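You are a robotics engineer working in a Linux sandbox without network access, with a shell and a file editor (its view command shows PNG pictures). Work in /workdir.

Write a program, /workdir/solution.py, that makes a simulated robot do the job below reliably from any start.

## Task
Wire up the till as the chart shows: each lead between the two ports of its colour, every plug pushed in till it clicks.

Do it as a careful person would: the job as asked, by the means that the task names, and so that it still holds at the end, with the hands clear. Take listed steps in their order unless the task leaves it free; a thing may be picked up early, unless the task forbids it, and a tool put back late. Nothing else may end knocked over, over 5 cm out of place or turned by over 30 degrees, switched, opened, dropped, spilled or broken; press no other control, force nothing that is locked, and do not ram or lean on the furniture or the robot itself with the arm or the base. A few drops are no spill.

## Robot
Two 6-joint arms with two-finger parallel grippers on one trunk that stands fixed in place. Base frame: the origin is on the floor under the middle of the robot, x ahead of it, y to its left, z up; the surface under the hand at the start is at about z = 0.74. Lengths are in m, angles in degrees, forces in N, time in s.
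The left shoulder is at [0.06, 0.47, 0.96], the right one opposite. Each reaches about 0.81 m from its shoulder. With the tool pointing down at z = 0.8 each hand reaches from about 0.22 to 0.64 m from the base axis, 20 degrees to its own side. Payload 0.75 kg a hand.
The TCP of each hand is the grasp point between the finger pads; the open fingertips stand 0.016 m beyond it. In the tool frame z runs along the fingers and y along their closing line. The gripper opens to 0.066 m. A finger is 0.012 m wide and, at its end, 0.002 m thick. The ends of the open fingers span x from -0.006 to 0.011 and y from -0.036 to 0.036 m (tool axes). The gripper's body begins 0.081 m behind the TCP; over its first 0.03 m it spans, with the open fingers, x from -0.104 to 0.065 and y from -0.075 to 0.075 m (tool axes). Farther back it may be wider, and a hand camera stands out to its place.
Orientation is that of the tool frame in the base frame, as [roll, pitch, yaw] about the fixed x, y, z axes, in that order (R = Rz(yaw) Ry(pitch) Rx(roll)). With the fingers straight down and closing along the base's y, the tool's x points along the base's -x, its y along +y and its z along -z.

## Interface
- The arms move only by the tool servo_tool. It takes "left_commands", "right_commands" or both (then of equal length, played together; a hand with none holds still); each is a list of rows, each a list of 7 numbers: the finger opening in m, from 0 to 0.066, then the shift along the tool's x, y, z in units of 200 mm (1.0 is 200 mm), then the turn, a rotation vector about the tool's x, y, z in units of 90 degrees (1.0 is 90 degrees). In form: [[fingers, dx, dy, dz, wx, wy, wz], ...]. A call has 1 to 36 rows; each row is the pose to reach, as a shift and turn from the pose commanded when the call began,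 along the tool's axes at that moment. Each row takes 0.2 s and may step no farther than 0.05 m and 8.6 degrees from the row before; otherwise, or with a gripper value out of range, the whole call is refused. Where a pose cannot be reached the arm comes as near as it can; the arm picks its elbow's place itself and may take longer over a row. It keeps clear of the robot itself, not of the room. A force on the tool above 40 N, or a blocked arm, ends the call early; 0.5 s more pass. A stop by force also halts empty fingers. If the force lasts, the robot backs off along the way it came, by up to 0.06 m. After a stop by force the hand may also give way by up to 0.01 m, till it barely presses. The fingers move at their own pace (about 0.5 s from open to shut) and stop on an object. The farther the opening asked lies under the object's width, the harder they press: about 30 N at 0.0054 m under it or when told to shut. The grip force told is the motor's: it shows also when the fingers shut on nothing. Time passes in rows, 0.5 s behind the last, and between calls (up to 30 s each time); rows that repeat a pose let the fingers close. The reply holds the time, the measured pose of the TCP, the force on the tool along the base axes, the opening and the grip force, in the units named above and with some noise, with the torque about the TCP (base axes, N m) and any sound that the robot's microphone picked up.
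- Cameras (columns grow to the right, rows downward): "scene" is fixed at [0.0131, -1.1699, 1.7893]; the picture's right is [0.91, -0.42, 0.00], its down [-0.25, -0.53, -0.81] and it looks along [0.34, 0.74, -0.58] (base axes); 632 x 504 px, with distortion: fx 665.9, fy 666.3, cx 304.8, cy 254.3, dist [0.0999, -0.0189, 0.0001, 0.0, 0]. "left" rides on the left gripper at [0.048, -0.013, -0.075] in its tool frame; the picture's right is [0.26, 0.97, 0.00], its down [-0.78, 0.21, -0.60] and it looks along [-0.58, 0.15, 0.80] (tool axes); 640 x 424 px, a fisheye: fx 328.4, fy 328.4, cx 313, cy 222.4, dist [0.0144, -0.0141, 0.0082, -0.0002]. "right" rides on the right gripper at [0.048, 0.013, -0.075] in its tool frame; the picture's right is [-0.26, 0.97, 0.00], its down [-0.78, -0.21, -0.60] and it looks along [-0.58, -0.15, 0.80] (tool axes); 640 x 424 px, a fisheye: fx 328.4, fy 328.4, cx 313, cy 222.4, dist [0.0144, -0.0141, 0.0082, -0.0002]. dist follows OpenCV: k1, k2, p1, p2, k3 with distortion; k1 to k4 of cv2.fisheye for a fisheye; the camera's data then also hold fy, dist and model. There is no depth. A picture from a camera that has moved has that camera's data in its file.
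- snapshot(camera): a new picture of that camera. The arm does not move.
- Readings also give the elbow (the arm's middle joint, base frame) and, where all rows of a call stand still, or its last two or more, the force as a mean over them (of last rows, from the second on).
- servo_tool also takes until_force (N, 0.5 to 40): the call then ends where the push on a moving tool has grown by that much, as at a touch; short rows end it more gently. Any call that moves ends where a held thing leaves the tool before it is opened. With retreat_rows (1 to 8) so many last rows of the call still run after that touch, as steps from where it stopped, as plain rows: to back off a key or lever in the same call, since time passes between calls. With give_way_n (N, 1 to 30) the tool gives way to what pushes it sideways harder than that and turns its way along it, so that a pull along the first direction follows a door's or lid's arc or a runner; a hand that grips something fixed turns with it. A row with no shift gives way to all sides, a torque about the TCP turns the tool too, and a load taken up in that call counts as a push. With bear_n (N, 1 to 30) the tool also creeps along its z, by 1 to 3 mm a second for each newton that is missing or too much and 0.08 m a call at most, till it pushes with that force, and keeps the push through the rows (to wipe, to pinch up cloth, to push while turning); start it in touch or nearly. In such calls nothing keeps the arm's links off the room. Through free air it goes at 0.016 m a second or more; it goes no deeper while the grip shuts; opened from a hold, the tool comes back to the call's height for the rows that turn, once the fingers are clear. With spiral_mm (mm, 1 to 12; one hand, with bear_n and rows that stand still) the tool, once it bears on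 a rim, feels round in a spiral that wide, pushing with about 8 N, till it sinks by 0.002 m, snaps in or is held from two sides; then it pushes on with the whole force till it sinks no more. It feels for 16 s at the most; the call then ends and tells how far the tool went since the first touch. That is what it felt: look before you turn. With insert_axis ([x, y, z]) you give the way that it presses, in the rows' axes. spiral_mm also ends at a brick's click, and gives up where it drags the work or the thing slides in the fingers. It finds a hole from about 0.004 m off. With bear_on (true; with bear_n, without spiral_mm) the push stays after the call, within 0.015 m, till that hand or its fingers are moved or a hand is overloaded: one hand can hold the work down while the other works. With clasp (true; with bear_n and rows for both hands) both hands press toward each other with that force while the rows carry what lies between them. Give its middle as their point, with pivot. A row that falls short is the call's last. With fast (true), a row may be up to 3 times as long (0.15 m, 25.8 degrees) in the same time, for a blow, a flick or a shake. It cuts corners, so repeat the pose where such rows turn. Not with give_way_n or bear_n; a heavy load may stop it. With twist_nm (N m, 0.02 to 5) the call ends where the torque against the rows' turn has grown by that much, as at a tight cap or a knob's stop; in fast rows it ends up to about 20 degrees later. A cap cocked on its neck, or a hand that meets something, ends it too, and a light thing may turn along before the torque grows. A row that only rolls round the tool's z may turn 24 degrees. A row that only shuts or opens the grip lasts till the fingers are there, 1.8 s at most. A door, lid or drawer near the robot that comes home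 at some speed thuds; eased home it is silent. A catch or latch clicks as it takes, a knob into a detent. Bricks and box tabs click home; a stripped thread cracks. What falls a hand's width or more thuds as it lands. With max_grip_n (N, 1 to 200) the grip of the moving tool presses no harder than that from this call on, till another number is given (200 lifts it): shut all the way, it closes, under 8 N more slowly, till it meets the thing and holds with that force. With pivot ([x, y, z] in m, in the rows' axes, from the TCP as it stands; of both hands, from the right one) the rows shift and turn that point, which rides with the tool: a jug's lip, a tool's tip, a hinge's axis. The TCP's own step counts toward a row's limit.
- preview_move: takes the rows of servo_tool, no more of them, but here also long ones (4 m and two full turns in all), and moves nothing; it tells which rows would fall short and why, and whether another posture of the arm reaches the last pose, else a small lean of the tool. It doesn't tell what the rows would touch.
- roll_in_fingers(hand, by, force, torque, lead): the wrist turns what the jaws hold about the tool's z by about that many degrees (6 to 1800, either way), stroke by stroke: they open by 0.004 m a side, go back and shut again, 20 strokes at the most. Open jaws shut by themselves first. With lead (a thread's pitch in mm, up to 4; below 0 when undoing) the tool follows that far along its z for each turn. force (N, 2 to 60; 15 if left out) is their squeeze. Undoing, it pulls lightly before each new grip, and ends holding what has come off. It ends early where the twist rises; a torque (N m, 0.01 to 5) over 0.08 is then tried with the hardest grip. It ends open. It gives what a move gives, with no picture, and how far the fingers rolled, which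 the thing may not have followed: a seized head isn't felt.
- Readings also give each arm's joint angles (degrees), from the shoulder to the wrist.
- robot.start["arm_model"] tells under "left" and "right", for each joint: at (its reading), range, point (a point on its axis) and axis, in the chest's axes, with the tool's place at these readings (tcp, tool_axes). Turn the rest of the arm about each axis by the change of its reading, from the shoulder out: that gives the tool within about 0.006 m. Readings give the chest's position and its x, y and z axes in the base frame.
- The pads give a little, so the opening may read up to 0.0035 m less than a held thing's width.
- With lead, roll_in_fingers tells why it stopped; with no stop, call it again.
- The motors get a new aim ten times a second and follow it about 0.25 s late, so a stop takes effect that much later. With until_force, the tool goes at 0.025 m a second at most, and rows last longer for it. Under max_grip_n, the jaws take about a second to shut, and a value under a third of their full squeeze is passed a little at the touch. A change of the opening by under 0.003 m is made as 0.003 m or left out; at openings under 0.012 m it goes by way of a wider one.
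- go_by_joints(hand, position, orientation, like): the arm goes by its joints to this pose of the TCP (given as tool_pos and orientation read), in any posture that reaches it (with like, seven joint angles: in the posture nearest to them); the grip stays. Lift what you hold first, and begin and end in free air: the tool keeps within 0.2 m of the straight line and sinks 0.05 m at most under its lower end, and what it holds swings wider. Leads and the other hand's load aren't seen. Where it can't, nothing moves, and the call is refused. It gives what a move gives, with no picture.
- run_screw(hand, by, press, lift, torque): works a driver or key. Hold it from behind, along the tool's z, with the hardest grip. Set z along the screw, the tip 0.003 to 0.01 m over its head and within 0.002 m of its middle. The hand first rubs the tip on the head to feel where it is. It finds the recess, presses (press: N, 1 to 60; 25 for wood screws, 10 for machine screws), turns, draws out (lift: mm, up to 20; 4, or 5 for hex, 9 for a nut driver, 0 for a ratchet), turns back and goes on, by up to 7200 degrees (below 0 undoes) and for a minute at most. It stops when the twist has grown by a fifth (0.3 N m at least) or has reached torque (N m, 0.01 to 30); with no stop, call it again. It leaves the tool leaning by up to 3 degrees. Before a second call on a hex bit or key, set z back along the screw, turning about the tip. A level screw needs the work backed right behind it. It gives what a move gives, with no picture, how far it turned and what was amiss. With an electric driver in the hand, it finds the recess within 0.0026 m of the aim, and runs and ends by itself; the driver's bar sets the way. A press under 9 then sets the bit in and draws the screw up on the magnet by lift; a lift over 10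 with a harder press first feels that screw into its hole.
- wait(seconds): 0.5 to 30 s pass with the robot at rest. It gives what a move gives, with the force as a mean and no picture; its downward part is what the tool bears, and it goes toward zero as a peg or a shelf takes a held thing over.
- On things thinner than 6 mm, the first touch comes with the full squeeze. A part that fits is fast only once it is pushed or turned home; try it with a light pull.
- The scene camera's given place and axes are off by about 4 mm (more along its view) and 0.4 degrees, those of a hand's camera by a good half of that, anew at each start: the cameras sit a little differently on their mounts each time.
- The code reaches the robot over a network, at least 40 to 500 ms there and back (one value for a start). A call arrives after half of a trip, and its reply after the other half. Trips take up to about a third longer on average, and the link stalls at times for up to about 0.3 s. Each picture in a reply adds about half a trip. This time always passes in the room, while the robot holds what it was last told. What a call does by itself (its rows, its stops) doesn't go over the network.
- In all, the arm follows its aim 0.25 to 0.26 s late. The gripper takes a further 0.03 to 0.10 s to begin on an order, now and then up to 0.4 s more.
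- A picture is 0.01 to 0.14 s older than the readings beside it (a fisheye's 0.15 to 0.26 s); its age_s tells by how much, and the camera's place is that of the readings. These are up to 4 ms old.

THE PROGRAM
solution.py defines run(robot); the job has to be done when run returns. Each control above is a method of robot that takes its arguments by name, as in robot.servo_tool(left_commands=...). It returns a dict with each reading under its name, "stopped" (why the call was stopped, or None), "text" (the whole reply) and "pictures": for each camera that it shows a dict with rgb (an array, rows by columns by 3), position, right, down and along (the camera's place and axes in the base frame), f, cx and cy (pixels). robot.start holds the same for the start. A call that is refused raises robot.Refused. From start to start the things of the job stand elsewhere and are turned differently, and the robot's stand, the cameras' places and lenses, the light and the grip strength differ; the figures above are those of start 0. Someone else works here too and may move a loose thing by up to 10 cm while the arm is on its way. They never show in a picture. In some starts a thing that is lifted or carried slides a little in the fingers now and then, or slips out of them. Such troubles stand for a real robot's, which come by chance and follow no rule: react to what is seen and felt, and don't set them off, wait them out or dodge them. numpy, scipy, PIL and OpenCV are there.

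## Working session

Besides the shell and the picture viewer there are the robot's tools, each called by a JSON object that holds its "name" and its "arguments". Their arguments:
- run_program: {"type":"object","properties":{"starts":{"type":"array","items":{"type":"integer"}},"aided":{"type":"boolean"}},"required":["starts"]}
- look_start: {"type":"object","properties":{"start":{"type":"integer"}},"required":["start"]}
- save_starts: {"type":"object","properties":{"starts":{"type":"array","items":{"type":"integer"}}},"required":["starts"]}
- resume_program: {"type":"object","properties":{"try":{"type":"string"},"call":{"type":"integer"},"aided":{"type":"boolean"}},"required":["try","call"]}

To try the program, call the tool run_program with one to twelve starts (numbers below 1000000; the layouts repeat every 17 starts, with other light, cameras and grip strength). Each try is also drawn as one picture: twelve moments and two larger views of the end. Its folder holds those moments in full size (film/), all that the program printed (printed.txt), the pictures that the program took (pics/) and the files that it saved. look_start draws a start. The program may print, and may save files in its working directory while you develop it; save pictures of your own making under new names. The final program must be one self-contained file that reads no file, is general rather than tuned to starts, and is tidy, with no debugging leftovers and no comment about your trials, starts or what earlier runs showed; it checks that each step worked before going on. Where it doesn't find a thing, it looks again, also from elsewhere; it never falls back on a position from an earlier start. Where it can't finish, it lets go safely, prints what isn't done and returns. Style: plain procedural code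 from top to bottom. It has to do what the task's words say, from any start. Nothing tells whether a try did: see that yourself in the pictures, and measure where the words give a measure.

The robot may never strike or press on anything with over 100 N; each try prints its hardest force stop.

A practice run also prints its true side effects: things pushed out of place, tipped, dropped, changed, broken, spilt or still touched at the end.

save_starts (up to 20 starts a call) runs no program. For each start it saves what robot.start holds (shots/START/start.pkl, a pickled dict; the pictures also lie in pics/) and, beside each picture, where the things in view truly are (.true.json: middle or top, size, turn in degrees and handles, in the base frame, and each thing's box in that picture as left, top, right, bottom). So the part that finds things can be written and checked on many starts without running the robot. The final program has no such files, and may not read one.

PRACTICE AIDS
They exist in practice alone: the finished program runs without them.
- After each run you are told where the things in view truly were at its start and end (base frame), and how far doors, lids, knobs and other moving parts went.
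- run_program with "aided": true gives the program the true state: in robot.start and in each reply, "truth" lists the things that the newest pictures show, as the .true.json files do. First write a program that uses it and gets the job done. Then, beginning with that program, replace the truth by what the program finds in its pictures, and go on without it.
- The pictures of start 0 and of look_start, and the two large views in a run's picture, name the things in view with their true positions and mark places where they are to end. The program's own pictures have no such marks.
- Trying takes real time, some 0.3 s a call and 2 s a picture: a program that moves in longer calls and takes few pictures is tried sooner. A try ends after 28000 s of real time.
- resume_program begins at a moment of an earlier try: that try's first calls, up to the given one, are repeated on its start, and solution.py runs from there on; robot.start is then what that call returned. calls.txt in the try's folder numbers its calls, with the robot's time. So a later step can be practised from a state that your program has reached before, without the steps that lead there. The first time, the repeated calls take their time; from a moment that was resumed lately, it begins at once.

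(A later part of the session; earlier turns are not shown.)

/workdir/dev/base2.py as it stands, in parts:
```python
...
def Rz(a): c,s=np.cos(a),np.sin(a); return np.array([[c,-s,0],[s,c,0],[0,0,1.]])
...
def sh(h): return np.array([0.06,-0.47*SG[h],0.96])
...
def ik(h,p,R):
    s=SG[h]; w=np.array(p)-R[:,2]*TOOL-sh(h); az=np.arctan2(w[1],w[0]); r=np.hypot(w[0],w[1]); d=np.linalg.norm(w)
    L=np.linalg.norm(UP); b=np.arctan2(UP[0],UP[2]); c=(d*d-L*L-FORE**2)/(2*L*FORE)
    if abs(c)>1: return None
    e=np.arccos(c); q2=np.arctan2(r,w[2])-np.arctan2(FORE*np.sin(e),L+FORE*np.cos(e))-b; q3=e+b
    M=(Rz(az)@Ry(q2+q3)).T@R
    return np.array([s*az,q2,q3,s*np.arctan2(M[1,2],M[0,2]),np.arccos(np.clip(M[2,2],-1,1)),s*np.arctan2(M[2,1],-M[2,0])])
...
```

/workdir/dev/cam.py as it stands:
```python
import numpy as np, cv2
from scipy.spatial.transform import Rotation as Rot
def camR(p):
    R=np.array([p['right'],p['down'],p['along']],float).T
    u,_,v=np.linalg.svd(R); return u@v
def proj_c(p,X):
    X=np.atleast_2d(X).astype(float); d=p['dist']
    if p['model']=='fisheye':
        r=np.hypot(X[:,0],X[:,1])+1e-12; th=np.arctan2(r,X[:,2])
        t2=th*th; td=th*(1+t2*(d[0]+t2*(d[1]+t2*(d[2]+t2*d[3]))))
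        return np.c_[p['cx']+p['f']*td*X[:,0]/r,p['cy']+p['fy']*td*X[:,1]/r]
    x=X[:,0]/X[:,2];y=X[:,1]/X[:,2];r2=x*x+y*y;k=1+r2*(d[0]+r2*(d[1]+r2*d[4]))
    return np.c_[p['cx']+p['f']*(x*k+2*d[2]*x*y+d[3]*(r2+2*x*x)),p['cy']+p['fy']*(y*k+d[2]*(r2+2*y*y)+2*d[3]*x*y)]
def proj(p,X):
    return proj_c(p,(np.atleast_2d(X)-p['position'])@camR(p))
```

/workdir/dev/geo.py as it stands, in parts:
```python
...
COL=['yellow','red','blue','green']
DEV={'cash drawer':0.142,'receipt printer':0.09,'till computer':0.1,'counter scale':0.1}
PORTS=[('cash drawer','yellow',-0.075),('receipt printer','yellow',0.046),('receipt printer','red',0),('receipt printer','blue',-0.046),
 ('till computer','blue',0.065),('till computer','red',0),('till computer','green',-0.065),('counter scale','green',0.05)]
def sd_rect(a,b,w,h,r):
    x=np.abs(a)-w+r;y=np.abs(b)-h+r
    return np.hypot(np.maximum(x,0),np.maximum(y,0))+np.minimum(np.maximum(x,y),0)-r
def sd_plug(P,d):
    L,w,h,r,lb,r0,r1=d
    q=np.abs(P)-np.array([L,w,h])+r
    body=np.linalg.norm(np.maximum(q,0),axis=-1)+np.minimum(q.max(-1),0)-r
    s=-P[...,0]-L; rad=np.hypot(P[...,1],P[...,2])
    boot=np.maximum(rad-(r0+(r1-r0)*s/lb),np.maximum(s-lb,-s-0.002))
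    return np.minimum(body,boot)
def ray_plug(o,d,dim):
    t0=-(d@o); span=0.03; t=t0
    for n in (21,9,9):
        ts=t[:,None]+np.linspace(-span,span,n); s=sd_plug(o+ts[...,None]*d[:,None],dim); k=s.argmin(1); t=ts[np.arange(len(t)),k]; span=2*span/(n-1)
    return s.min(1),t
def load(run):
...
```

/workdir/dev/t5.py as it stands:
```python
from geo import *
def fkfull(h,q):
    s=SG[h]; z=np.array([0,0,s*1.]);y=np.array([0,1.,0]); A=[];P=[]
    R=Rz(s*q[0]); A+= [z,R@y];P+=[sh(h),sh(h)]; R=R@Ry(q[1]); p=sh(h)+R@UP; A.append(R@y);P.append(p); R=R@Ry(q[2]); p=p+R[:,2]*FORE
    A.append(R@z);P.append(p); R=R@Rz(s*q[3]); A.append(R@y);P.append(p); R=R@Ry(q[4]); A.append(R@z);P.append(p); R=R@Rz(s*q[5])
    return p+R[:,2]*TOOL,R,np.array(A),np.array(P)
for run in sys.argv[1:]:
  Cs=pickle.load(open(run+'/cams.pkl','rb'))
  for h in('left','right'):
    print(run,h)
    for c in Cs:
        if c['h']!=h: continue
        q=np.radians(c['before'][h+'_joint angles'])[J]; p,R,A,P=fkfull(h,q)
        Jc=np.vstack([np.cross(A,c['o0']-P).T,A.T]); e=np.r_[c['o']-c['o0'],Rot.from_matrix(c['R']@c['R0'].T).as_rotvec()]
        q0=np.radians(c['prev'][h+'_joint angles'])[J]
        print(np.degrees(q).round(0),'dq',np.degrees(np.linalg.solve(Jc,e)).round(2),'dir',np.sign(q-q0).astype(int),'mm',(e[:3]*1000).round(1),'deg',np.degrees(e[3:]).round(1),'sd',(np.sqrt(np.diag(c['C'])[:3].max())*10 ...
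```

```bash
cd /workdir; cat > dev/t6.py <<'E'
from geo import *
exec(open('dev/t5.py').read().split('for run in')[0])
def design(c,h,terms):
    q=np.radians(c['before'][h+'_joint angles'])[J]; p,R,A,P=fkfull(h,q)
    Jc=np.vstack([np.cross(A,c['o0']-P).T,A.T]); cols=[];pri=[];nm=[]
    q0=np.radians(c['prev'][h+'_joint angles'])[J]
    def add(M,s,n): cols.append(M); pri.extend(np.broadcast_to(s,M.shape[1])); nm.append((n,M.shape[1]))
    add(Jc*np.pi/180,3,'off')
    if 'mount' in terms:
        add(np.vstack([R,np.zeros((3,3))])/1000,2,'mt'); add(np.vstack([np.zeros((3,3)),R])*np.pi/180,0.3,'mr')
    if 'sag' in terms:
        ms=[(0.8,(P[1]+P[2])/2,2),(0.7,(P[2]+P[4])/2,4),(0.9,P[4]+0.09*R[:,2],6)]
        tau=np.array([sum(A[j]@np.cross(x-P[j],[0,0,-9.81*m]) for m,x,k in ms if j<k) for j in range(6)])
        add((Jc*tau)[:,1:5]*np.pi/180,[.3,.5,2,2],'sag')
    if 'back' in terms: add(Jc*np.sign(q-q0)*np.pi/180,0.5,'back')
    if 'gain' in terms: add(Jc*(q-np.radians([55,30,75,0,75,40]))*np.pi/180,1,'gain')
    if 'base' in terms:
        add(np.vstack([np.eye(3),np.zeros((3,3))])/1000,3,'bt'); add(np.vstack([np.cross(np.eye(3),c['o0']-sh(h)).T,np.eye(3)])[:,:2]*np.pi/180,0.5,'br')
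    if 'len' in terms: add(np.vstack([np.array([(P[2]-P[1])/.306,(P[4]-P[2])/.3]).T,np.zeros((3,2))])/1000,2,'len')
    return np.hstack(cols),np.array(pri),nm
for run in sys.argv[1:]:
  Cs=pickle.load(open(run+'/cams.pkl','rb'))
  for h in('left','right'):
    print(run,h); cs=[c for c in Cs if c['h']==h and c['n']>700]
    for terms in [(),('mount',),('mount','sag'),('mount','back'),('mount','gain'),('mount','base'),('mount','sag','back'),('mount','sag','back','gain','base','len')]:
        D=[design(c,h,terms) for c in cs]; E=[np.r_[c['o']-c['o0'],Rot.from_matrix(c['R']@c['R0'].T).as_rotvec()] for c in cs]
        w=np.r_[[1/.0005]*3,[1/.002]*3]
        A=np.vstack([d[0]*w[:,None] for d in D]+[np.diag(1/D[0][1])]); b=np.concatenate([e*w for e in E]+[np.zeros(len(D[0][1]))])
        x=np.linalg.lstsq(A,b,rcond=None)[0]; r=np.array([e-d[0]@x for d,e in zip(D,E)])
        s='';k=0
        for n,m in D[0][2]: s+=f' {n}{x[k:k+m].round(2)}'; k+=m
        print('  rms mm',(r[:,:3].std(0)*1000).round(2),'deg',np.degrees(r[:,3:].std(0)).round(2),s)
E
python3 dev/t6.py runs/004_start0 runs/004_start7
```

```text
runs/004_start0 left
  rms mm [2.03 2.44 0.49] deg [0.19 0.16 0.2 ]  off[-1.41 -0.58  1.56  4.66 -2.17 -0.78]
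  rms mm [1.43 1.16 1.  ] deg [0.1  0.15 0.07]  off[-1.41 -1.29  1.25  4.74 -1.1  -0.85] mt[-1.33 -0.75  8.3 ] mr[ 0.02 -0.2  -0.03]
  rms mm [1.35 1.19 0.59] deg [0.1  0.19 0.07]  off[-1.41 -1.78  0.26  4.73 -1.13 -0.83] mt[-1.45 -0.82  8.44] mr[ 0.03 -0.19 -0.02] sag[0.05 0.31 0.14 0.07]
  rms mm [1.41 1.12 0.9 ] deg [0.1  0.16 0.08]  off[-1.4  -1.33  1.3   4.75 -1.13 -0.83] mt[-1.43 -0.72  8.34] mr[ 0.01 -0.2  -0.02] back[-0.    0.02 -0.06  0.01 -0.   -0.01]
  rms mm [1.08 0.94 0.65] deg [0.12 0.18 0.1 ]  off[-1.44 -1.43  1.61  4.75 -1.41 -0.84] mt[-1.37 -1.12  7.66] mr[-0.01 -0.18 -0.  ] gain[ 0.16 -0.49 -0.91 -0.01 -0.72  0.03]
  rms mm [0.65 0.4  0.67] deg [0.04 0.14 0.06]  off[-1.41 -0.1  -0.15  4.97 -0.63 -0.83] mt[-2.17 -1.57  4.53] mr[-0.03 -0.07  0.05] bt[-2.36  4.82 -3.96] br[-0.21 -0.45]
  rms mm [1.33 1.13 0.62] deg [0.11 0.19 0.08]  off[-1.4  -1.85  0.37  4.73 -1.19 -0.81] mt[-1.51 -0.75  8.19] mr[ 0.03 -0.19 -0.02] sag[0.06 0.3  0.18 0.07] back[-0.   -0.06 -0.09  0.01 -0.01 -0.01]
  rms mm [0.53 0.34 0.39] deg [0.05 0.12 0.06]  off[-1.37 -0.23 -0.34  4.97 -0.71 -0.78] mt[-2.08 -1.45  2.32] mr[-0.06 -0.06  0.05] sag[ 0.02  0.07 -0.32 -0.91] back[-0.02  0.    0.01  0.02  0.04  0.01] gain[-0.06 -0.22 -0.1  -0.07 -0.41 -0.  ] bt[-0.59  2.7  -5.7 ] br[-0.22 -0.43] len[-1.   -2.15]
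runs/004_start0 right
  rms mm [1.15 1.69 0.4 ] deg [0.18 0.12 0.12]  off[-0.28 -0.23  0.95  0.91 -1.02  2.56]
  rms mm [0.87 1.1  0.53] deg [0.1  0.09 0.07]  off[-0.24 -0.52  0.71  0.94 -0.41  2.62] mt[-0.74 -0.9   4.01] mr[-0.06 -0.2   0.05]
  rms mm [0.78 0.98 0.39] deg [0.11 0.1  0.08]  off[-0.24 -0.31 -0.78  0.93 -0.57  2.62] mt[-0.6  -0.74  3.21] mr[-0.08 -0.16  0.04] sag[-0.03  0.48  0.38  0.39]
  rms mm [0.73 0.9  0.36] deg [0.12 0.11 0.07]  off[-0.22 -0.43  0.71  0.89 -0.53  2.62] mt[-0.1  -0.74  3.22] mr[-0.1  -0.17  0.05] back[-0.07 -0.04 -0.15  0.   -0.04 -0.13]
  rms mm [0.69 0.71 0.36] deg [0.11 0.11 0.07]  off[-0.23 -0.43  1.08  0.9  -0.87  2.58] mt[-0.52 -0.69  1.69] mr[-0.09 -0.17  0.04] gain[-0.13 -0.86 -0.87 -0.   -0.36 -0.11]
  rms mm [0.55 0.43 0.48] deg [0.04 0.09 0.03]  off[-0.54  0.27 -0.52  1.25  0.2   2.29] mt[-0.96 -0.54  0.62] mr[-0.07 -0.16  0.03] bt[-3.83 -2.   -4.2 ] br[-0.06 -0.41]
  rms mm [0.67 0.84 0.39] deg [0.11 0.09 0.08]  off[-0.21 -0.25 -0.79  0.89 -0.69  2.63] mt[ 0.02 -0.71  2.27] mr[-0.12 -0.15  0.04] sag[-0.02  0.47  0.25  0.14] back[-0.08 -0.08 -0.1   0.01 -0.04 -0.14]
  rms mm [0.4  0.21 0.25] deg [0.05 0.08 0.03]  off[-0.45  0.24  0.11  1.35 -0.04  2.33] mt[-0.43 -0.57 -0.91] mr[-0.07 -0.13  0.03] sag[-0.02 -0.1   0.56  0.08] back[-0.02  0.   -0.05  0.01 -0.06 -0.01] gain[-0.18 -0.12 -0.19  0.26 -0.09 -0.02] bt[-1.14  0.2  -3.99] br[-0.21 -0.4 ] len[-1.93 -1.31]
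runs/004_start7 left
  rms mm [1.77 2.22 1.24] deg [0.14 0.3  0.17]  off[-1.18 -1.42  1.77  3.84 -1.18  2.09]
  rms mm [1.11 1.89 1.3 ] deg [0.09 0.18 0.07]  off[-1.08 -1.35  1.19  3.75 -0.54  2.19] mt[0.46 1.94 2.64] mr[ 0.33 -0.15 -0.07]
  rms mm [1.02 1.85 0.93] deg [0.13 0.21 0.06]  off[-1.08 -1.61 -0.3   3.74 -0.62  2.2 ] mt[0.3  1.86 2.34] mr[ 0.34 -0.17 -0.07] sag[0.03 0.46 1.37 0.52]
  rms mm [1.05 1.85 1.17] deg [0.11 0.19 0.06]  off[-1.06 -1.35  1.28  3.76 -0.67  2.19] mt[0.38 2.01 2.02] mr[ 0.32 -0.14 -0.07] back[-0.04 -0.05 -0.16  0.   -0.05  0.03]
  rms mm [0.96 1.46 0.56] deg [0.15 0.2  0.09]  off[-1.07 -1.3   1.65  3.78 -1.15  2.19] mt[ 0.43  1.82 -0.16] mr[ 0.28 -0.15 -0.06] gain[-0.26 -1.01 -1.32 -0.21 -0.93  0.02]
  rms mm [0.88 0.89 1.39] deg [0.06 0.18 0.08]  off[-1.27 -0.44 -0.43  3.87  0.03  2.01] mt[-0.11  1.32 -2.97] mr[ 0.31 -0.06 -0.05] bt[-3.65  3.94 -5.3 ] br[ 0.1  -0.11]
  rms mm [1.01 1.8  0.92] deg [0.14 0.19 0.05]  off[-1.06 -1.48 -0.07  3.76 -0.7   2.19] mt[0.29 1.97 1.86] mr[ 0.33 -0.16 -0.08] sag[0.01 0.4  1.54 0.54] back[-0.03 -0.05 -0.11  0.05 -0.03  0.01]
  rms mm [0.68 0.4  0.46] deg [0.06 0.15 0.06]  off[-1.26 -0.34  0.51  3.97 -0.29  1.98] mt[ 0.1   1.48 -6.73] mr[ 0.29 -0.05 -0.05] sag[-0.02 -0.15  1.19 -0.4 ] back[-0.03  0.   -0.    0.04  0.01  0.05] gain[ 0.11 -0.51 -0.58  0.27 -0.54 -0.01] bt[ 0.33 -2.37 -7.28] br[ 0.08 -0.23] len[-2.89 -4.64]
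runs/004_start7 right
  rms mm [1.24 2.9  1.47] deg [0.12 0.29 0.12]  off[-0.72  0.98 -0.41  0.6   1.3  -2.68]
  rms mm [1.3  1.87 1.17] deg [0.11 0.24 0.1 ]  off[-0.67  0.48 -0.49  0.68  1.86 -2.61] mt[-2.46 -0.64  4.83] mr[ 0.14 -0.13  0.  ]
  rms mm [1.17 1.76 0.9 ] deg [0.16 0.25 0.11]  off[-0.67  1.23 -2.35  0.66  1.57 -2.61] mt[-2.07 -0.47  3.27] mr[ 0.12 -0.08 -0.01] sag[-0.09  0.59 -0.05  0.78]
  rms mm [1.07 1.86 1.04] deg [0.14 0.25 0.09]  off[-0.69  0.49 -0.44  0.66  1.78 -2.6 ] mt[-2.47 -0.39  4.52] mr[ 0.1  -0.12 -0.01] back[ 0.04 -0.09 -0.12  0.    0.02 -0.03]
  rms mm [1.38 1.17 0.5 ] deg [0.15 0.24 0.1 ]  off[-0.69  0.54  0.08  0.65  1.15 -2.62] mt[-1.73 -0.22  1.69] mr[ 0.15 -0.06 -0.03] gain[-0.3  -1.49 -1.23  0.19 -0.84 -0.09]
  rms mm [1.06 1.69 1.15] deg [0.11 0.24 0.07]  off[-0.46  0.48 -0.63  1.14  2.3  -2.48] mt[-2.09 -0.3   0.74] mr[ 0.1  -0.09 -0.01] bt[ 2.93 -1.22 -7.45] br[-0.02 -0.6 ]
  rms mm [1.05 1.77 0.77] deg [0.17 0.25 0.09]  off[-0.69  1.25 -2.23  0.63  1.51 -2.6 ] mt[-2.11 -0.32  2.96] mr[ 0.09 -0.09 -0.01] sag[-0.09  0.56 -0.27  0.69] back[ 0.03 -0.08 -0.07  0.    0.03 -0.06]
  rms mm [0.97 0.84 0.21] deg [0.1  0.22 0.05]  off[-0.46  0.18  0.03  1.17  1.78 -2.47] mt[-1.39 -0.19 -1.91] mr[ 0.13 -0.08 -0.03] sag[ 0.01  0.04 -0.12 -0.56] back[ 0.03 -0.01 -0.02  0.01 -0.01 -0.  ] gain[ 0.19 -0.49 -0.44 -0.04 -0.76  0.03] bt[ 8.6   6.4  -6.23] br[ 0.04 -0.67] len[-5.09 -4.67]
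```

```bash
cd /workdir; cat > dev/t7.py <<'E'
from geo import *
import os
exec(open('dev/t5.py').read().split('for run in')[0])
run=sys.argv[1]; terms=sys.argv[2].split(',')
T,V=pickle.load(open(run+'/views.pkl','rb'))
dev={t['name']:t for t in T if t['name'] in DEV}; plugs=[t for t in T if 'plug' in t['name']]; print(len(plugs))
X={};PR={}
def var(k,v,s): X[k]=np.array(v,float); PR[k]=(np.array(v,float),np.broadcast_to(s,np.shape(v)).astype(float))
for i,v in enumerate(V): var(('cam',i),np.zeros(6),[.0002]*3+[.0007]*3)
for n,t in dev.items():
    a=np.radians(t['yaw']+90); var(('dev',n),[*t['centre'][:2],a],[.0003,.0003,.005]); var(('dep',n),[DEV[n]],0.003)
for k,l in enumerate([-.085,.05,0,-.05,.07,0,-.07,.06]): var(('port',k),[l,0.785],0.005)
for k,t in enumerate(plugs): var(('plug',k),[*t['centre'][:2],0.7465,np.radians(t['yaw']+90)],[.0003,.0003,.0002,.01])
W={'yellow':0.0085,'red':0.0065,'blue':0.0085,'green':0.0105}
for c in COL:
    var(('pd',c),[0.0148,W[c],0.0065,0.0025,0.012,0.0045,0.0028,0.0],[.003,.0005,.0005,.001,.0002,.001,.001,.003])
    hole={'yellow':(.00725,.00525,.0002),'red':(.00375,.00375,.0037),'blue':(.00725,.0036,.0002),'green':(.00825,.00375,.0002)}[c]
    var(('td',c),[0.015,0.011,0.0035,*hole],[.003,.003,.001,.002,.002,.0001])
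def design(v):
    h=v['h']; q=np.radians(v['before'][h+'_joint angles'])[J]; p,R,A,P=fkfull(h,q)
    Jc=np.vstack([np.cross(A,v['o']-P).T,A.T]); cols=[];pri=[];nm=[]
    q0=np.radians(v['prev'][h+'_joint angles'])[J]
    def add(M,s,n): cols.append(M); pri.extend(np.broadcast_to(s,M.shape[1])); nm.append((n,M.shape[1]))
    add(Jc*np.pi/180,3,'off'); add(np.vstack([R,np.zeros((3,3))])/1000,2,'mt'); add(np.vstack([np.zeros((3,3)),R])*np.pi/180,0.3,'mr')
    if 'sag' in terms:
        ms=[(0.8,(P[1]+P[2])/2,2),(0.7,(P[2]+P[4])/2,4),(0.9,P[4]+0.09*R[:,2],6)]
        tau=np.array([sum(A[j]@np.cross(x-P[j],[0,0,-9.81*m]) for m,x,k in ms if j<k) for j in range(6)])
        add((Jc*tau)[:,1:5]*np.pi/180,[.3,.5,2,2],'sag')
    if 'back' in terms: add(Jc*np.sign(q-q0)*np.pi/180,0.5,'back')
    if 'gain' in terms: add(Jc*(q-np.radians([55,30,75,0,75,40]))*np.pi/180,1,'gain')
    if 'base' in terms:
        add(np.vstack([np.eye(3),np.zeros((3,3))])/1000,3,'bt'); add(np.vstack([np.cross(np.eye(3),v['o']-sh(h)).T,np.eye(3)])[:,:2]*np.pi/180,0.5,'br')
    if 'len' in terms: add(np.vstack([np.array([(P[2]-P[1])/.306,(P[4]-P[2])/.3]).T,np.zeros((3,2))])/1000,2,'len')
    return np.hstack(cols),np.array(pri),nm
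Cs=pickle.load(open(run+'/cams.pkl','rb'))
for v in V: v['D'],pri,nm=design(v)
for h in('left','right'):
    var(('bias',h),[0.,0.],0.5); var(('kin',h),np.zeros(len(pri)),pri); var(('f',h),[0.,0,0],[.02,.01,.01] if 'f' in terms else 1e-6)
    w=np.r_[[1/.002]*3,[1/.003]*3]; ii=[i for i,c in enumerate(Cs) if c['h']==h and c['n']>700]
    X[('kin',h)]=np.linalg.lstsq(np.vstack([V[i]['D']*w[:,None] for i in ii]+[np.diag(3/pri)]),np.concatenate([np.r_[Cs[i]['o']-Cs[i]['o0'],Rot.from_matrix(Cs[i]['R']@Cs[i]['R0'].T).as_rotvec()]*w for i in ii]+[0*pri]),rcond=None)[0]
idx={};n=0
for k in X: idx[k]=np.arange(n,n+len(X[k])); n+=len(X[k])
def cam(i,x): v=V[i]; x=x+v['D']@X[('kin',v['h'])]; return v['o']+x[:3],Rot.from_rotvec(x[3:]).as_matrix()@v['R']
def lens(D,f):
    r=np.hypot(D[:,0],D[:,1]); u=D[:,:2]*(np.arctan2(r,D[:,2])/r)[:,None]*(1+f[0])+f[1:]; t=np.linalg.norm(u,axis=1)
    return np.c_[u*(np.sin(t)/t)[:,None],np.cos(t)]
def f_port(i,D,xc,f,xd,dep,xp,td,inner=None):
    o,R=cam(i,xc); Rd=Rz(xd[2]); C=np.array([xd[0],xd[1],0])+Rd@[-dep[0],xp[0],xp[1]]
    o=(o-C)@Rd; d=lens(D,f)@R.T@Rd; t=-o[0]/d[:,0]; P=o+t[:,None]*d
    a=sd_rect(P[:,1],P[:,2],*td[:3]); b=-sd_rect(P[:,1],P[:,2],*td[3:])
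    if inner is None: inner=np.abs(b)<np.abs(a)
    return np.where(inner,b,a),inner,t,o
def f_plug(i,D,xc,f,xp,pd,t=None):
    o,R=cam(i,xc); Rp=Rz(xp[3]); o=(o-xp[:3])@Rp-[pd[7],0,0]; d=lens(D,f)@R.T@Rp
    if t is None: return (*ray_plug(o,d,pd[:7]),o,d)
    return sd_plug(o+t[:,None]*d,pd[:7]),t
for it,(gate,free) in enumerate([(12,0),(8,0),(6,0),(5,0),(4,0),(4,1),(3,1),(3,1),(3,1),(2,1),(2,1),(2,1),(1.5,1),(1.5,1),(1.5,1),(1.5,1)]):
    H=np.zeros((n,n));g=np.zeros(n);allr=[[],[]];cnt=np.zeros(len(V))
    def add(keys,fun,r,scale,i,bi):
        r=r/scale-X[('bias',V[i]['h'])][bi]; cols=[];Js=[];base=fun(*[X[k] for k in keys])
        for a,k in enumerate(keys):
            for j in range(len(X[k])):
                xs=[X[q].copy() for q in keys]; xs[a][j]+=1e-6; Js.append((fun(*xs)-base)/1e-6/scale); cols.append(idx[k][j])
        Js.append(-np.ones(len(r))); cols.append(idx[('bias',V[i]['h'])][bi])
        Jm=np.array(Js).T; Jm=np.hstack([Jm,Jm[:,:6]@V[i]['D']]); cols+=list(idx[('kin',V[i]['h'])]); w=np.clip(1-(r/gate)**2,0,1)**2/0.5**2/3
        H[np.ix_(cols,cols)]+=Jm.T@(w[:,None]*Jm); g[cols]+=Jm.T@(w*r); allr[bi].append(r); cnt[i]+=len(r)
    for i,v in enumerate(V):
        xc=X[('cam',i)]; o,R=cam(i,xc)
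        for k,(nm_,c,l) in enumerate(PORTS):
            e,D,D2=v['E'][c]; keys=[('cam',i),('f',v['h']),('dev',nm_),('dep',nm_),('port',k),('td',c)]; xs=[X[q] for q in keys]
            if len(e)<10: continue
            r,inn,t,oo=f_port(i,D,*xs); sc=f_port(i,D2,*xs,inn)[0]-r
            if oo[0]>-0.25*np.linalg.norm(oo): continue
            ok=(t>0)&(sc>0.6*t/328)&(np.abs(r)<gate*sc)&(np.abs(r)<0.008)
            if ok.sum()<15: continue
            add(keys,lambda *xs:f_port(i,D[ok],*xs,inn[ok])[0],r[ok],sc[ok],i,0)
        for k,t in enumerate(plugs):
            c=t['name'].split()[0]; e,D,D2=v['E'][c]; keys=[('cam',i),('f',v['h']),('plug',k),('pd',c)]; xs=[X[q] for q in keys]
            if len(e)<10: continue
            u=(xs[2][:3]-o)@R; near=np.linalg.norm(np.cross(D,u),axis=1)<0.033; near&=D@u>0
            if near.sum()<15: continue
            D=D[near];D2=D2[near]; r,tt,oo,dd=f_plug(i,D,*xs); r2=f_plug(i,D2,*xs,tt)[0]; sc=tt/328
            ok=(r2-r>0.6*sc)&(np.abs(r)<gate*sc)&((oo+tt[:,None]*dd)[:,0]>-0.024)
            if ok.sum()<15: continue
            add(keys,lambda *xs:f_plug(i,D[ok],*xs,tt[ok])[0],r[ok],sc[ok],i,1)
    for k in X:
        m,s=PR[k]
        if not free and k[0] in('pd','td','bias','dep','port'): H[idx[k],idx[k]]+=1e14
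        H[idx[k],idx[k]]+=1/s**2; g[idx[k]]+=(X[k]-m)/s**2
    dx=-np.linalg.solve(H,g)
    for k in X: X[k]+=dx[idx[k]]
for a in allr: a=np.concatenate(a); print(len(a),np.sqrt(np.mean(a**2)).round(3),np.median(np.abs(a)).round(3))
for k in X:
    if k[0] in('pd','td','port','dep','f'): print(k,(X[k]*1000).round(2),end='\n' if k[0] in('td','f') else ' ')
    if k[0]=='bias': print(k,X[k])
    if k[0]=='kin':
        s='';j=0
        for n_,m in nm: s+=f' {n_}{X[k][j:j+m].round(2)}'; j+=m
        r=np.array([X[('cam',i)] for i,v in enumerate(V) if v['h']==k[1]]); print(k,s,'\n   res mm',(r[:,:3].std(0)*1000).round(2),np.degrees(r[:,3:].std(0)).round(3))
E
(python3 dev/t7.py runs/004_start0 sag > out/1.txt; python3 dev/t7.py runs/004_start0 sag,back,gain,base,len,f > out/2.txt) & (python3 dev/t7.py runs/004_start7 sag > out/3.txt; python3 dev/t7.py runs/004_start7 sag,back,gain,base,len,f > out/4.txt); wait; tail -n 30 out/[1-4].txt
```

```text
==> out/1.txt <==
8
18267 0.348 0.195
19966 0.475 0.242
('dep', 'receipt printer') [89.66] ('dep', 'till computer') [100.] ('dep', 'counter scale') [99.44] ('dep', 'cash drawer') [142.37] ('port', 0) [-83.99 784.53] ('port', 1) [ 48.24 784.35] ('port', 2) [ -1.91 784.34] ('port', 3) [-52.   784.27] ('port', 4) [ 67.6 784. ] ('port', 5) [ -2.32 784.01] ('port', 6) [-72.23 783.88] ('port', 7) [ 52.79 783.57] ('pd', 'yellow') [14.57  8.75  6.66  2.3  12.    5.24  2.71 -0.07] ('td', 'yellow') [14.91 11.03  4.2   7.31  5.43  0.2 ]
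('pd', 'red') [15.07  6.74  6.96  2.85 12.    5.05  2.75  1.76] ('td', 'red') [14.99 11.03  3.57  3.84  4.01  3.71]
('pd', 'blue') [14.96  8.69  6.77  3.13 12.    4.86  2.66 -1.64] ('td', 'blue') [14.93 10.91  3.58  7.33  3.7   0.2 ]
('pd', 'green') [14.98 10.59  6.93  2.78 12.    4.82  2.63 -1.18] ('td', 'green') [14.7  10.76  3.52  8.35  3.86  0.2 ]
('bias', 'left') [ 0.2095 -0.5344]
('kin', 'left')  off[-1.59 -1.34  0.92  4.96 -0.73 -0.95] mt[-1.58 -1.24  5.61] mr[ 0.03 -0.09 -0.03] sag[ 0.06 -0.08  0.63  0.  ] 
   res mm [0.4  0.27 0.22] [0.035 0.038 0.061]
('f', 'left') [-0. -0. -0.]
('bias', 'right') [ 0.3807 -0.643 ]
('kin', 'right')  off[-0.68 -0.74  0.27  1.32 -0.06  1.97] mt[-0.31 -1.06  2.85] mr[-0.06 -0.18  0.11] sag[0.04 0.08 0.19 0.64] 
   res mm [0.4  0.25 0.23] [0.03  0.052 0.039]
('f', 'right') [-0. -0.  0.]

==> out/2.txt <==
8
18276 0.335 0.194
20147 0.32 0.171
('dep', 'receipt printer') [91.78] ('dep', 'till computer') [102.85] ('dep', 'counter scale') [103.87] ('dep', 'cash drawer') [144.29] ('port', 0) [-86.55 784.53] ('port', 1) [ 46.77 784.55] ('port', 2) [ -2.86 784.65] ('port', 3) [-52.44 784.69] ('port', 4) [ 68.13 784.94] ('port', 5) [ -1.1  785.09] ('port', 6) [-70.24 785.07] ('port', 7) [ 54.45 784.7 ] ('pd', 'yellow') [14.88  8.7   6.91  2.69 12.    4.95  2.67  0.69] ('td', 'yellow') [14.77 10.88  4.18  7.21  5.32  0.2 ]
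('pd', 'red') [14.79  6.63  6.8   2.7  12.    5.11  2.6   3.11] ('td', 'red') [14.85 10.87  3.54  3.79  3.94  3.7 ]
('pd', 'blue') [14.79  8.58  6.34  3.12 12.    4.75  2.55  0.14] ('td', 'blue') [14.8  10.76  3.57  7.23  3.62  0.2 ]
('pd', 'green') [14.8  10.45  6.8   2.75 12.    4.76  2.56 -0.37] ('td', 'green') [14.53 10.59  3.44  8.23  3.76  0.2 ]
('bias', 'left') [ 0.1928 -0.497 ]
('kin', 'left')  off[-1.4   0.18  0.16  4.89 -0.77 -0.74] mt[-1.99 -1.36  2.85] mr[-0.13 -0.08  0.04] sag[ 0.02 -0.09  0.13 -0.01] back[-0.01  0.01 -0.    0.01  0.    0.03] gain[-0.16 -0.23 -0.08 -0.05 -0.02 -0.01] bt[-0.75  1.48 -4.32] br[-0.51 -0.55] len[-1.56 -2.49] 
   res mm [0.19 0.14 0.14] [0.018 0.019 0.037]
('f', 'left') [-1.97 -2.04 -1.08]
('bias', 'right') [ 0.3531 -0.6132]
('kin', 'right')  off[-0.53  0.52 -0.5   1.32  0.03  2.21] mt[-0.59 -0.58 -2.5 ] mr[-0.12 -0.16  0.03] sag[-0.04  0.12  0.05 -0.29] back[ 0.   -0.01 -0.01  0.    0.01  0.01] gain[-0.01  0.17 -0.08  0.05 -0.2  -0.  ] bt[-0.31  2.64 -6.86] br[ 0.15 -0.66] len[-3.59 -2.51] 
   res mm [0.07 0.08 0.11] [0.013 0.01  0.016]
('f', 'right') [-1.92 -1.3  -0.08]

==> out/3.txt <==
8
18952 0.35 0.219
22377 0.333 0.2
('dep', 'till computer') [102.37] ('dep', 'receipt printer') [89.93] ('dep', 'counter scale') [103.15] ('dep', 'cash drawer') [140.49] ('port', 0) [-90.25 785.2 ] ('port', 1) [ 44.31 784.57] ('port', 2) [ -5.73 784.43] ('port', 3) [-55.7  784.23] ('port', 4) [ 64.43 784.03] ('port', 5) [ -5.42 783.98] ('port', 6) [-75.38 783.74] ('port', 7) [ 51.42 782.63] ('pd', 'yellow') [15.15  8.86  6.73  2.78 12.    4.96  2.78  1.68] ('td', 'yellow') [14.76 10.94  3.86  7.44  5.46  0.2 ]
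('pd', 'red') [15.36  6.82  6.91  3.31 12.    4.81  2.64  2.49] ('td', 'red') [14.9  10.9   3.55  3.83  4.05  3.71]
('pd', 'blue') [15.02  8.76  6.76  3.35 12.    4.85  2.68 -1.95] ('td', 'blue') [14.84 10.89  3.57  7.43  3.86  0.2 ]
('pd', 'green') [15.07 10.53  6.92  3.39 12.    4.83  2.62 -2.99] ('td', 'green') [14.73 10.75  3.67  8.52  3.95  0.2 ]
('bias', 'left') [ 0.3071 -0.6116]
('kin', 'left')  off[-1.03 -0.44 -0.15  3.83 -0.2   1.67] mt[ 0.87  1.49 -5.67] mr[ 0.3  -0.02 -0.11] sag[0.02 0.03 0.14 0.22] 
   res mm [0.39 0.14 0.22] [0.03  0.061 0.05 ]
('f', 'left') [-0. -0. -0.]
('bias', 'right') [ 0.4285 -0.716 ]
('kin', 'right')  off[-1.21 -0.48  0.31  0.96  1.72 -2.68] mt[-0.16 -0.91  2.29] mr[ 0.08 -0.09  0.05] sag[0.02 0.05 0.55 0.61] 
   res mm [0.38 0.31 0.21] [0.061 0.057 0.045]
('f', 'right') [-0. -0.  0.]

==> out/4.txt <==
8
18968 0.345 0.213
22647 0.326 0.197
('dep', 'till computer') [103.02] ('dep', 'receipt printer') [92.13] ('dep', 'counter scale') [102.85] ('dep', 'cash drawer') [144.41] ('port', 0) [-87.26 783.23] ('port', 1) [ 47.96 783.25] ('port', 2) [ -1.55 783.41] ('port', 3) [-51.   783.48] ('port', 4) [ 70.57 783.76] ('port', 5) [  1.56 783.91] ('port', 6) [-67.52 783.86] ('port', 7) [ 60.71 783.22] ('pd', 'yellow') [14.97  8.75  6.66  2.73 12.    4.92  2.69 -1.72] ('td', 'yellow') [14.62 10.85  3.84  7.35  5.39  0.2 ]
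('pd', 'red') [15.16  6.72  6.84  3.27 12.    4.75  2.56  0.55] ('td', 'red') [14.74 10.8   3.54  3.79  4.    3.7 ]
('pd', 'blue') [14.88  8.65  6.82  3.4  12.    4.79  2.63  1.31] ('td', 'blue') [14.69 10.78  3.55  7.34  3.81  0.2 ]
('pd', 'green') [14.89 10.41  6.87  3.37 12.    4.78  2.55  1.16] ('td', 'green') [14.55 10.64  3.66  8.39  3.89  0.2 ]
('bias', 'left') [ 0.3022 -0.5949]
('kin', 'left')  off[-1.07  0.58 -0.21  3.73 -0.44  2.16] mt[ 0.51  1.35 -7.5 ] mr[ 0.16 -0.1  -0.05] sag[-0.07  0.07  0.37  0.09] back[ 0.   -0.01 -0.02  0.   -0.03  0.02] gain[-0.12  0.2  -0.23  0.18 -0.09  0.01] bt[ 0.56  1.5  -3.2 ] br[-0.57 -0.  ] len[-2.32 -1.33] 
   res mm [0.15 0.1  0.16] [0.019 0.02  0.029]
('f', 'left') [-3.23 -1.9  -3.23]
('bias', 'right') [ 0.4115 -0.7281]
('kin', 'right')  off[-0.3   0.43  1.11  1.11  1.58 -2.29] mt[-0.66 -0.6  -2.31] mr[-0.   -0.09 -0.02] sag[-0.03 -0.13  0.6   0.05] back[-0.    0.01  0.01 -0.   -0.01  0.01] gain[-0.06 -0.24 -0.43  0.13 -0.17 -0.02] bt[ 9.33  3.7  -5.05] br[ 0.27 -0.62] len[-2.77 -3.14] 
   res mm [0.14 0.11 0.11] [0.018 0.02  0.024]
('f', 'right') [-1.65 -1.1  -1.27]
```

```bash
cd /workdir; cat > dev/t8.py <<'E'
from geo import *
exec(open('dev/t5.py').read().split('for run in')[0])
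for s in (0,7):
    L=pickle.load(open(f'runs/004_start{s}/log.pkl','rb'))
    for h,tags in (('left','move'),('right','move'),('right','step')):
        A=[];B=[]
        for d in L:
            if not d['tag'].startswith(tags) or h+'_mean force' not in d: continue
            q=np.radians(d[h+'_joint angles'])[J]; p,R,Ax,P=fkfull(h,q); Jm=np.vstack([np.cross(Ax,p-P).T,Ax.T])
            A.append(q-ik(h,*d['cmd'][h])); B.append(Jm.T@np.r_[d[h+'_ft_force'],d[h+'_ft_torque']])
        A=np.array(A);B=np.array(B)
        print(s,h,tags,len(A),' '.join('k=%.0f c=%.2f sd=%.2f |'%(np.polyfit(A[:,j],B[:,j],1)[0],np.corrcoef(A[:,j],B[:,j])[0,1],B[:,j].std()) for j in range(6)))
E
python3 dev/t8.py
```

```text
0 left move 44 k=-2 c=-0.03 sd=0.34 | k=-13 c=-0.15 sd=1.26 | k=83 c=0.18 sd=3.22 | k=2 c=0.08 sd=0.14 | k=126 c=0.25 sd=2.40 | k=-0 c=-0.01 sd=0.03 |
0 right move 44 k=7 c=0.14 sd=0.28 | k=-21 c=-0.26 sd=0.98 | k=444 c=0.86 sd=2.81 | k=10 c=0.43 sd=0.17 | k=-269 c=-0.48 sd=1.95 | k=1 c=0.24 sd=0.03 |
0 right step 1 k=190 c=nan sd=0.00 | k=-26 c=nan sd=0.00 | k=235 c=nan sd=0.00 | k=16 c=nan sd=0.00 | k=-338 c=nan sd=0.00 | k=3 c=nan sd=0.00 |
7 left move 44 k=5 c=0.08 sd=0.35 | k=-7 c=-0.12 sd=0.88 | k=213 c=0.47 sd=2.68 | k=1 c=0.09 sd=0.13 | k=-136 c=-0.26 sd=1.95 | k=-2 c=-0.30 sd=0.03 |
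7 right move 44 k=22 c=0.32 sd=0.26 | k=-5 c=-0.07 sd=1.06 | k=413 c=0.88 sd=2.97 | k=10 c=0.45 sd=0.16 | k=-333 c=-0.52 sd=2.07 | k=4 c=0.54 sd=0.03 |
7 right step 1 k=209 c=nan sd=0.00 | k=-11 c=nan sd=0.00 | k=109 c=nan sd=0.00 | k=-6 c=nan sd=0.00 | k=-171 c=nan sd=0.00 | k=-8 c=nan sd=0.00 |/workdir/dev/t8.py:12: RankWarning: Polyfit may be poorly conditioned
  print(s,h,tags,len(A),' '.join('k=%.0f c=%.2f sd=%.2f |'%(np.polyfit(A[:,j],B[:,j],1)[0],np.corrcoef(A[:,j],B[:,j])[0,1],B[:,j].std()) for j in range(6)))
numpy/lib/_function_base_impl.py:3057: RuntimeWarning: Degrees of freedom <= 0 for slice
  c = cov(x, y, rowvar, dtype=dtype)
numpy/lib/_function_base_impl.py:2914: RuntimeWarning: divide by zero encountered in divide
  c *= np.true_divide(1, fact)
numpy/lib/_function_base_impl.py:2914: RuntimeWarning: invalid value encountered in multiply
  c *= np.true_divide(1, fact)
/workdir/dev/t8.py:12: RankWarning: Polyfit may be poorly conditioned
  print(s,h,tags,len(A),' '.join('k=%.0f c=%.2f sd=%.2f |'%(np.polyfit(A[:,j],B[:,j],1)[0],np.corrcoef(A[:,j],B[:,j])[0,1],B[:,j].std()) for j in range(6)))
/workdir/dev/t8.py:12: RankWarning: Polyfit may be poorly conditioned
  print(s,h,tags,len(A),' '.join('k=%.0f c=%.2f sd=%.2f |'%(np.polyfit(A[:,j],B[:,j],1)[0],np.corrcoef(A[:,j],B[:,j])[0,1],B[:,j].std()) for j in range(6)))
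/workdir/dev/t8.py:12: RankWarning: Polyfit may be poorly conditioned
  print(s,h,tags,len(A),' '.join('k=%.0f c=%.2f sd=%.2f |'%(np.polyfit(A[:,j],B[:,j],1)[0],np.corrcoef(A[:,j],B[:,j])[0,1],B[:,j].std()) for j in range(6)))
/workdir/dev/t8.py:12: RankWarning: Polyfit may be poorly conditioned
  print(s,h,tags,len(A),' '.join('k=%.0f c=%.2f sd=%.2f |'%(np.polyfit(A[:,j],B[:,j],1)[0],np.corrcoef(A[:,j],B[:,j])[0,1],B[:,j].std()) for j in range(6)))
/workdir/dev/t8.py:12: RankWarning: Polyfit may be poorly conditioned
  print(s,h,tags,len(A),' '.join('k=%.0f c=%.2f sd=%.2f |'%(np.polyfit(A[:,j],B[:,j],1)[0],np.corrcoef(A[:,j],B[:,j])[0,1],B[:,j].std()) for j in range(6)))
/workdir/dev/t8.py:12: RankWarning: Polyfit may be poorly conditioned
  print(s,h,tags,len(A),' '.join('k=%.0f c=%.2f sd=%.2f |'%(np.polyfit(A[:,j],B[:,j],1)[0],np.corrcoef(A[:,j],B[:,j])[0,1],B[:,j].std()) for j in range(6)))
/workdir/dev/t8.py:12: RankWarning: Polyfit may be poorly conditioned
  print(s,h,tags,len(A),' '.join('k=%.0f c=%.2f sd=%.2f |'%(np.polyfit(A[:,j],B[:,j],1)[0],np.corrcoef(A[:,j],B[:,j])[0,1],B[:,j].std()) for j in range(6)))
/workdir/dev/t8.py:12: RankWarning: Polyfit may be poorly conditioned
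  print(s,h,tags,len(A),' '.join('k=%.0f c=%.2f sd=%.2f |'%(np.polyfit(A[:,j],B[:,j],1)[0],np.corrcoef(A[:,j],B[:,j])[0,1],B[:,j].std()) for j in range(6)))
/workdir/dev/t8.py:12: RankWarning: Polyfit may be poorly conditioned
  print(s,h,tags,len(A),' '.join('k=%.0f c=%.2f sd=%.2f |'%(np.polyfit(A[:,j],B[:,j],1)[0],np.corrcoef(A[:,j],B[:,j])[0,1],B[:,j].std()) for j in range(6)))
/workdir/dev/t8.py:12: RankWarning: Polyfit may be poorly conditioned
  print(s,h,tags,len(A),' '.join('k=%.0f c=%.2f sd=%.2f |'%(np.polyfit(A[:,j],B[:,j],1)[0],np.corrcoef(A[:,j],B[:,j])[0,1],B[:,j].std()) for j in range(6)))
/workdir/dev/t8.py:12: RankWarning: Polyfit may be poorly conditioned
  print(s,h,tags,len(A),' '.join('k=%.0f c=%.2f sd=%.2f |'%(np.polyfit(A[:,j],B[:,j],1)[0],np.corrcoef(A[:,j],B[:,j])[0,1],B[:,j].std()) for j in range(6)))
```

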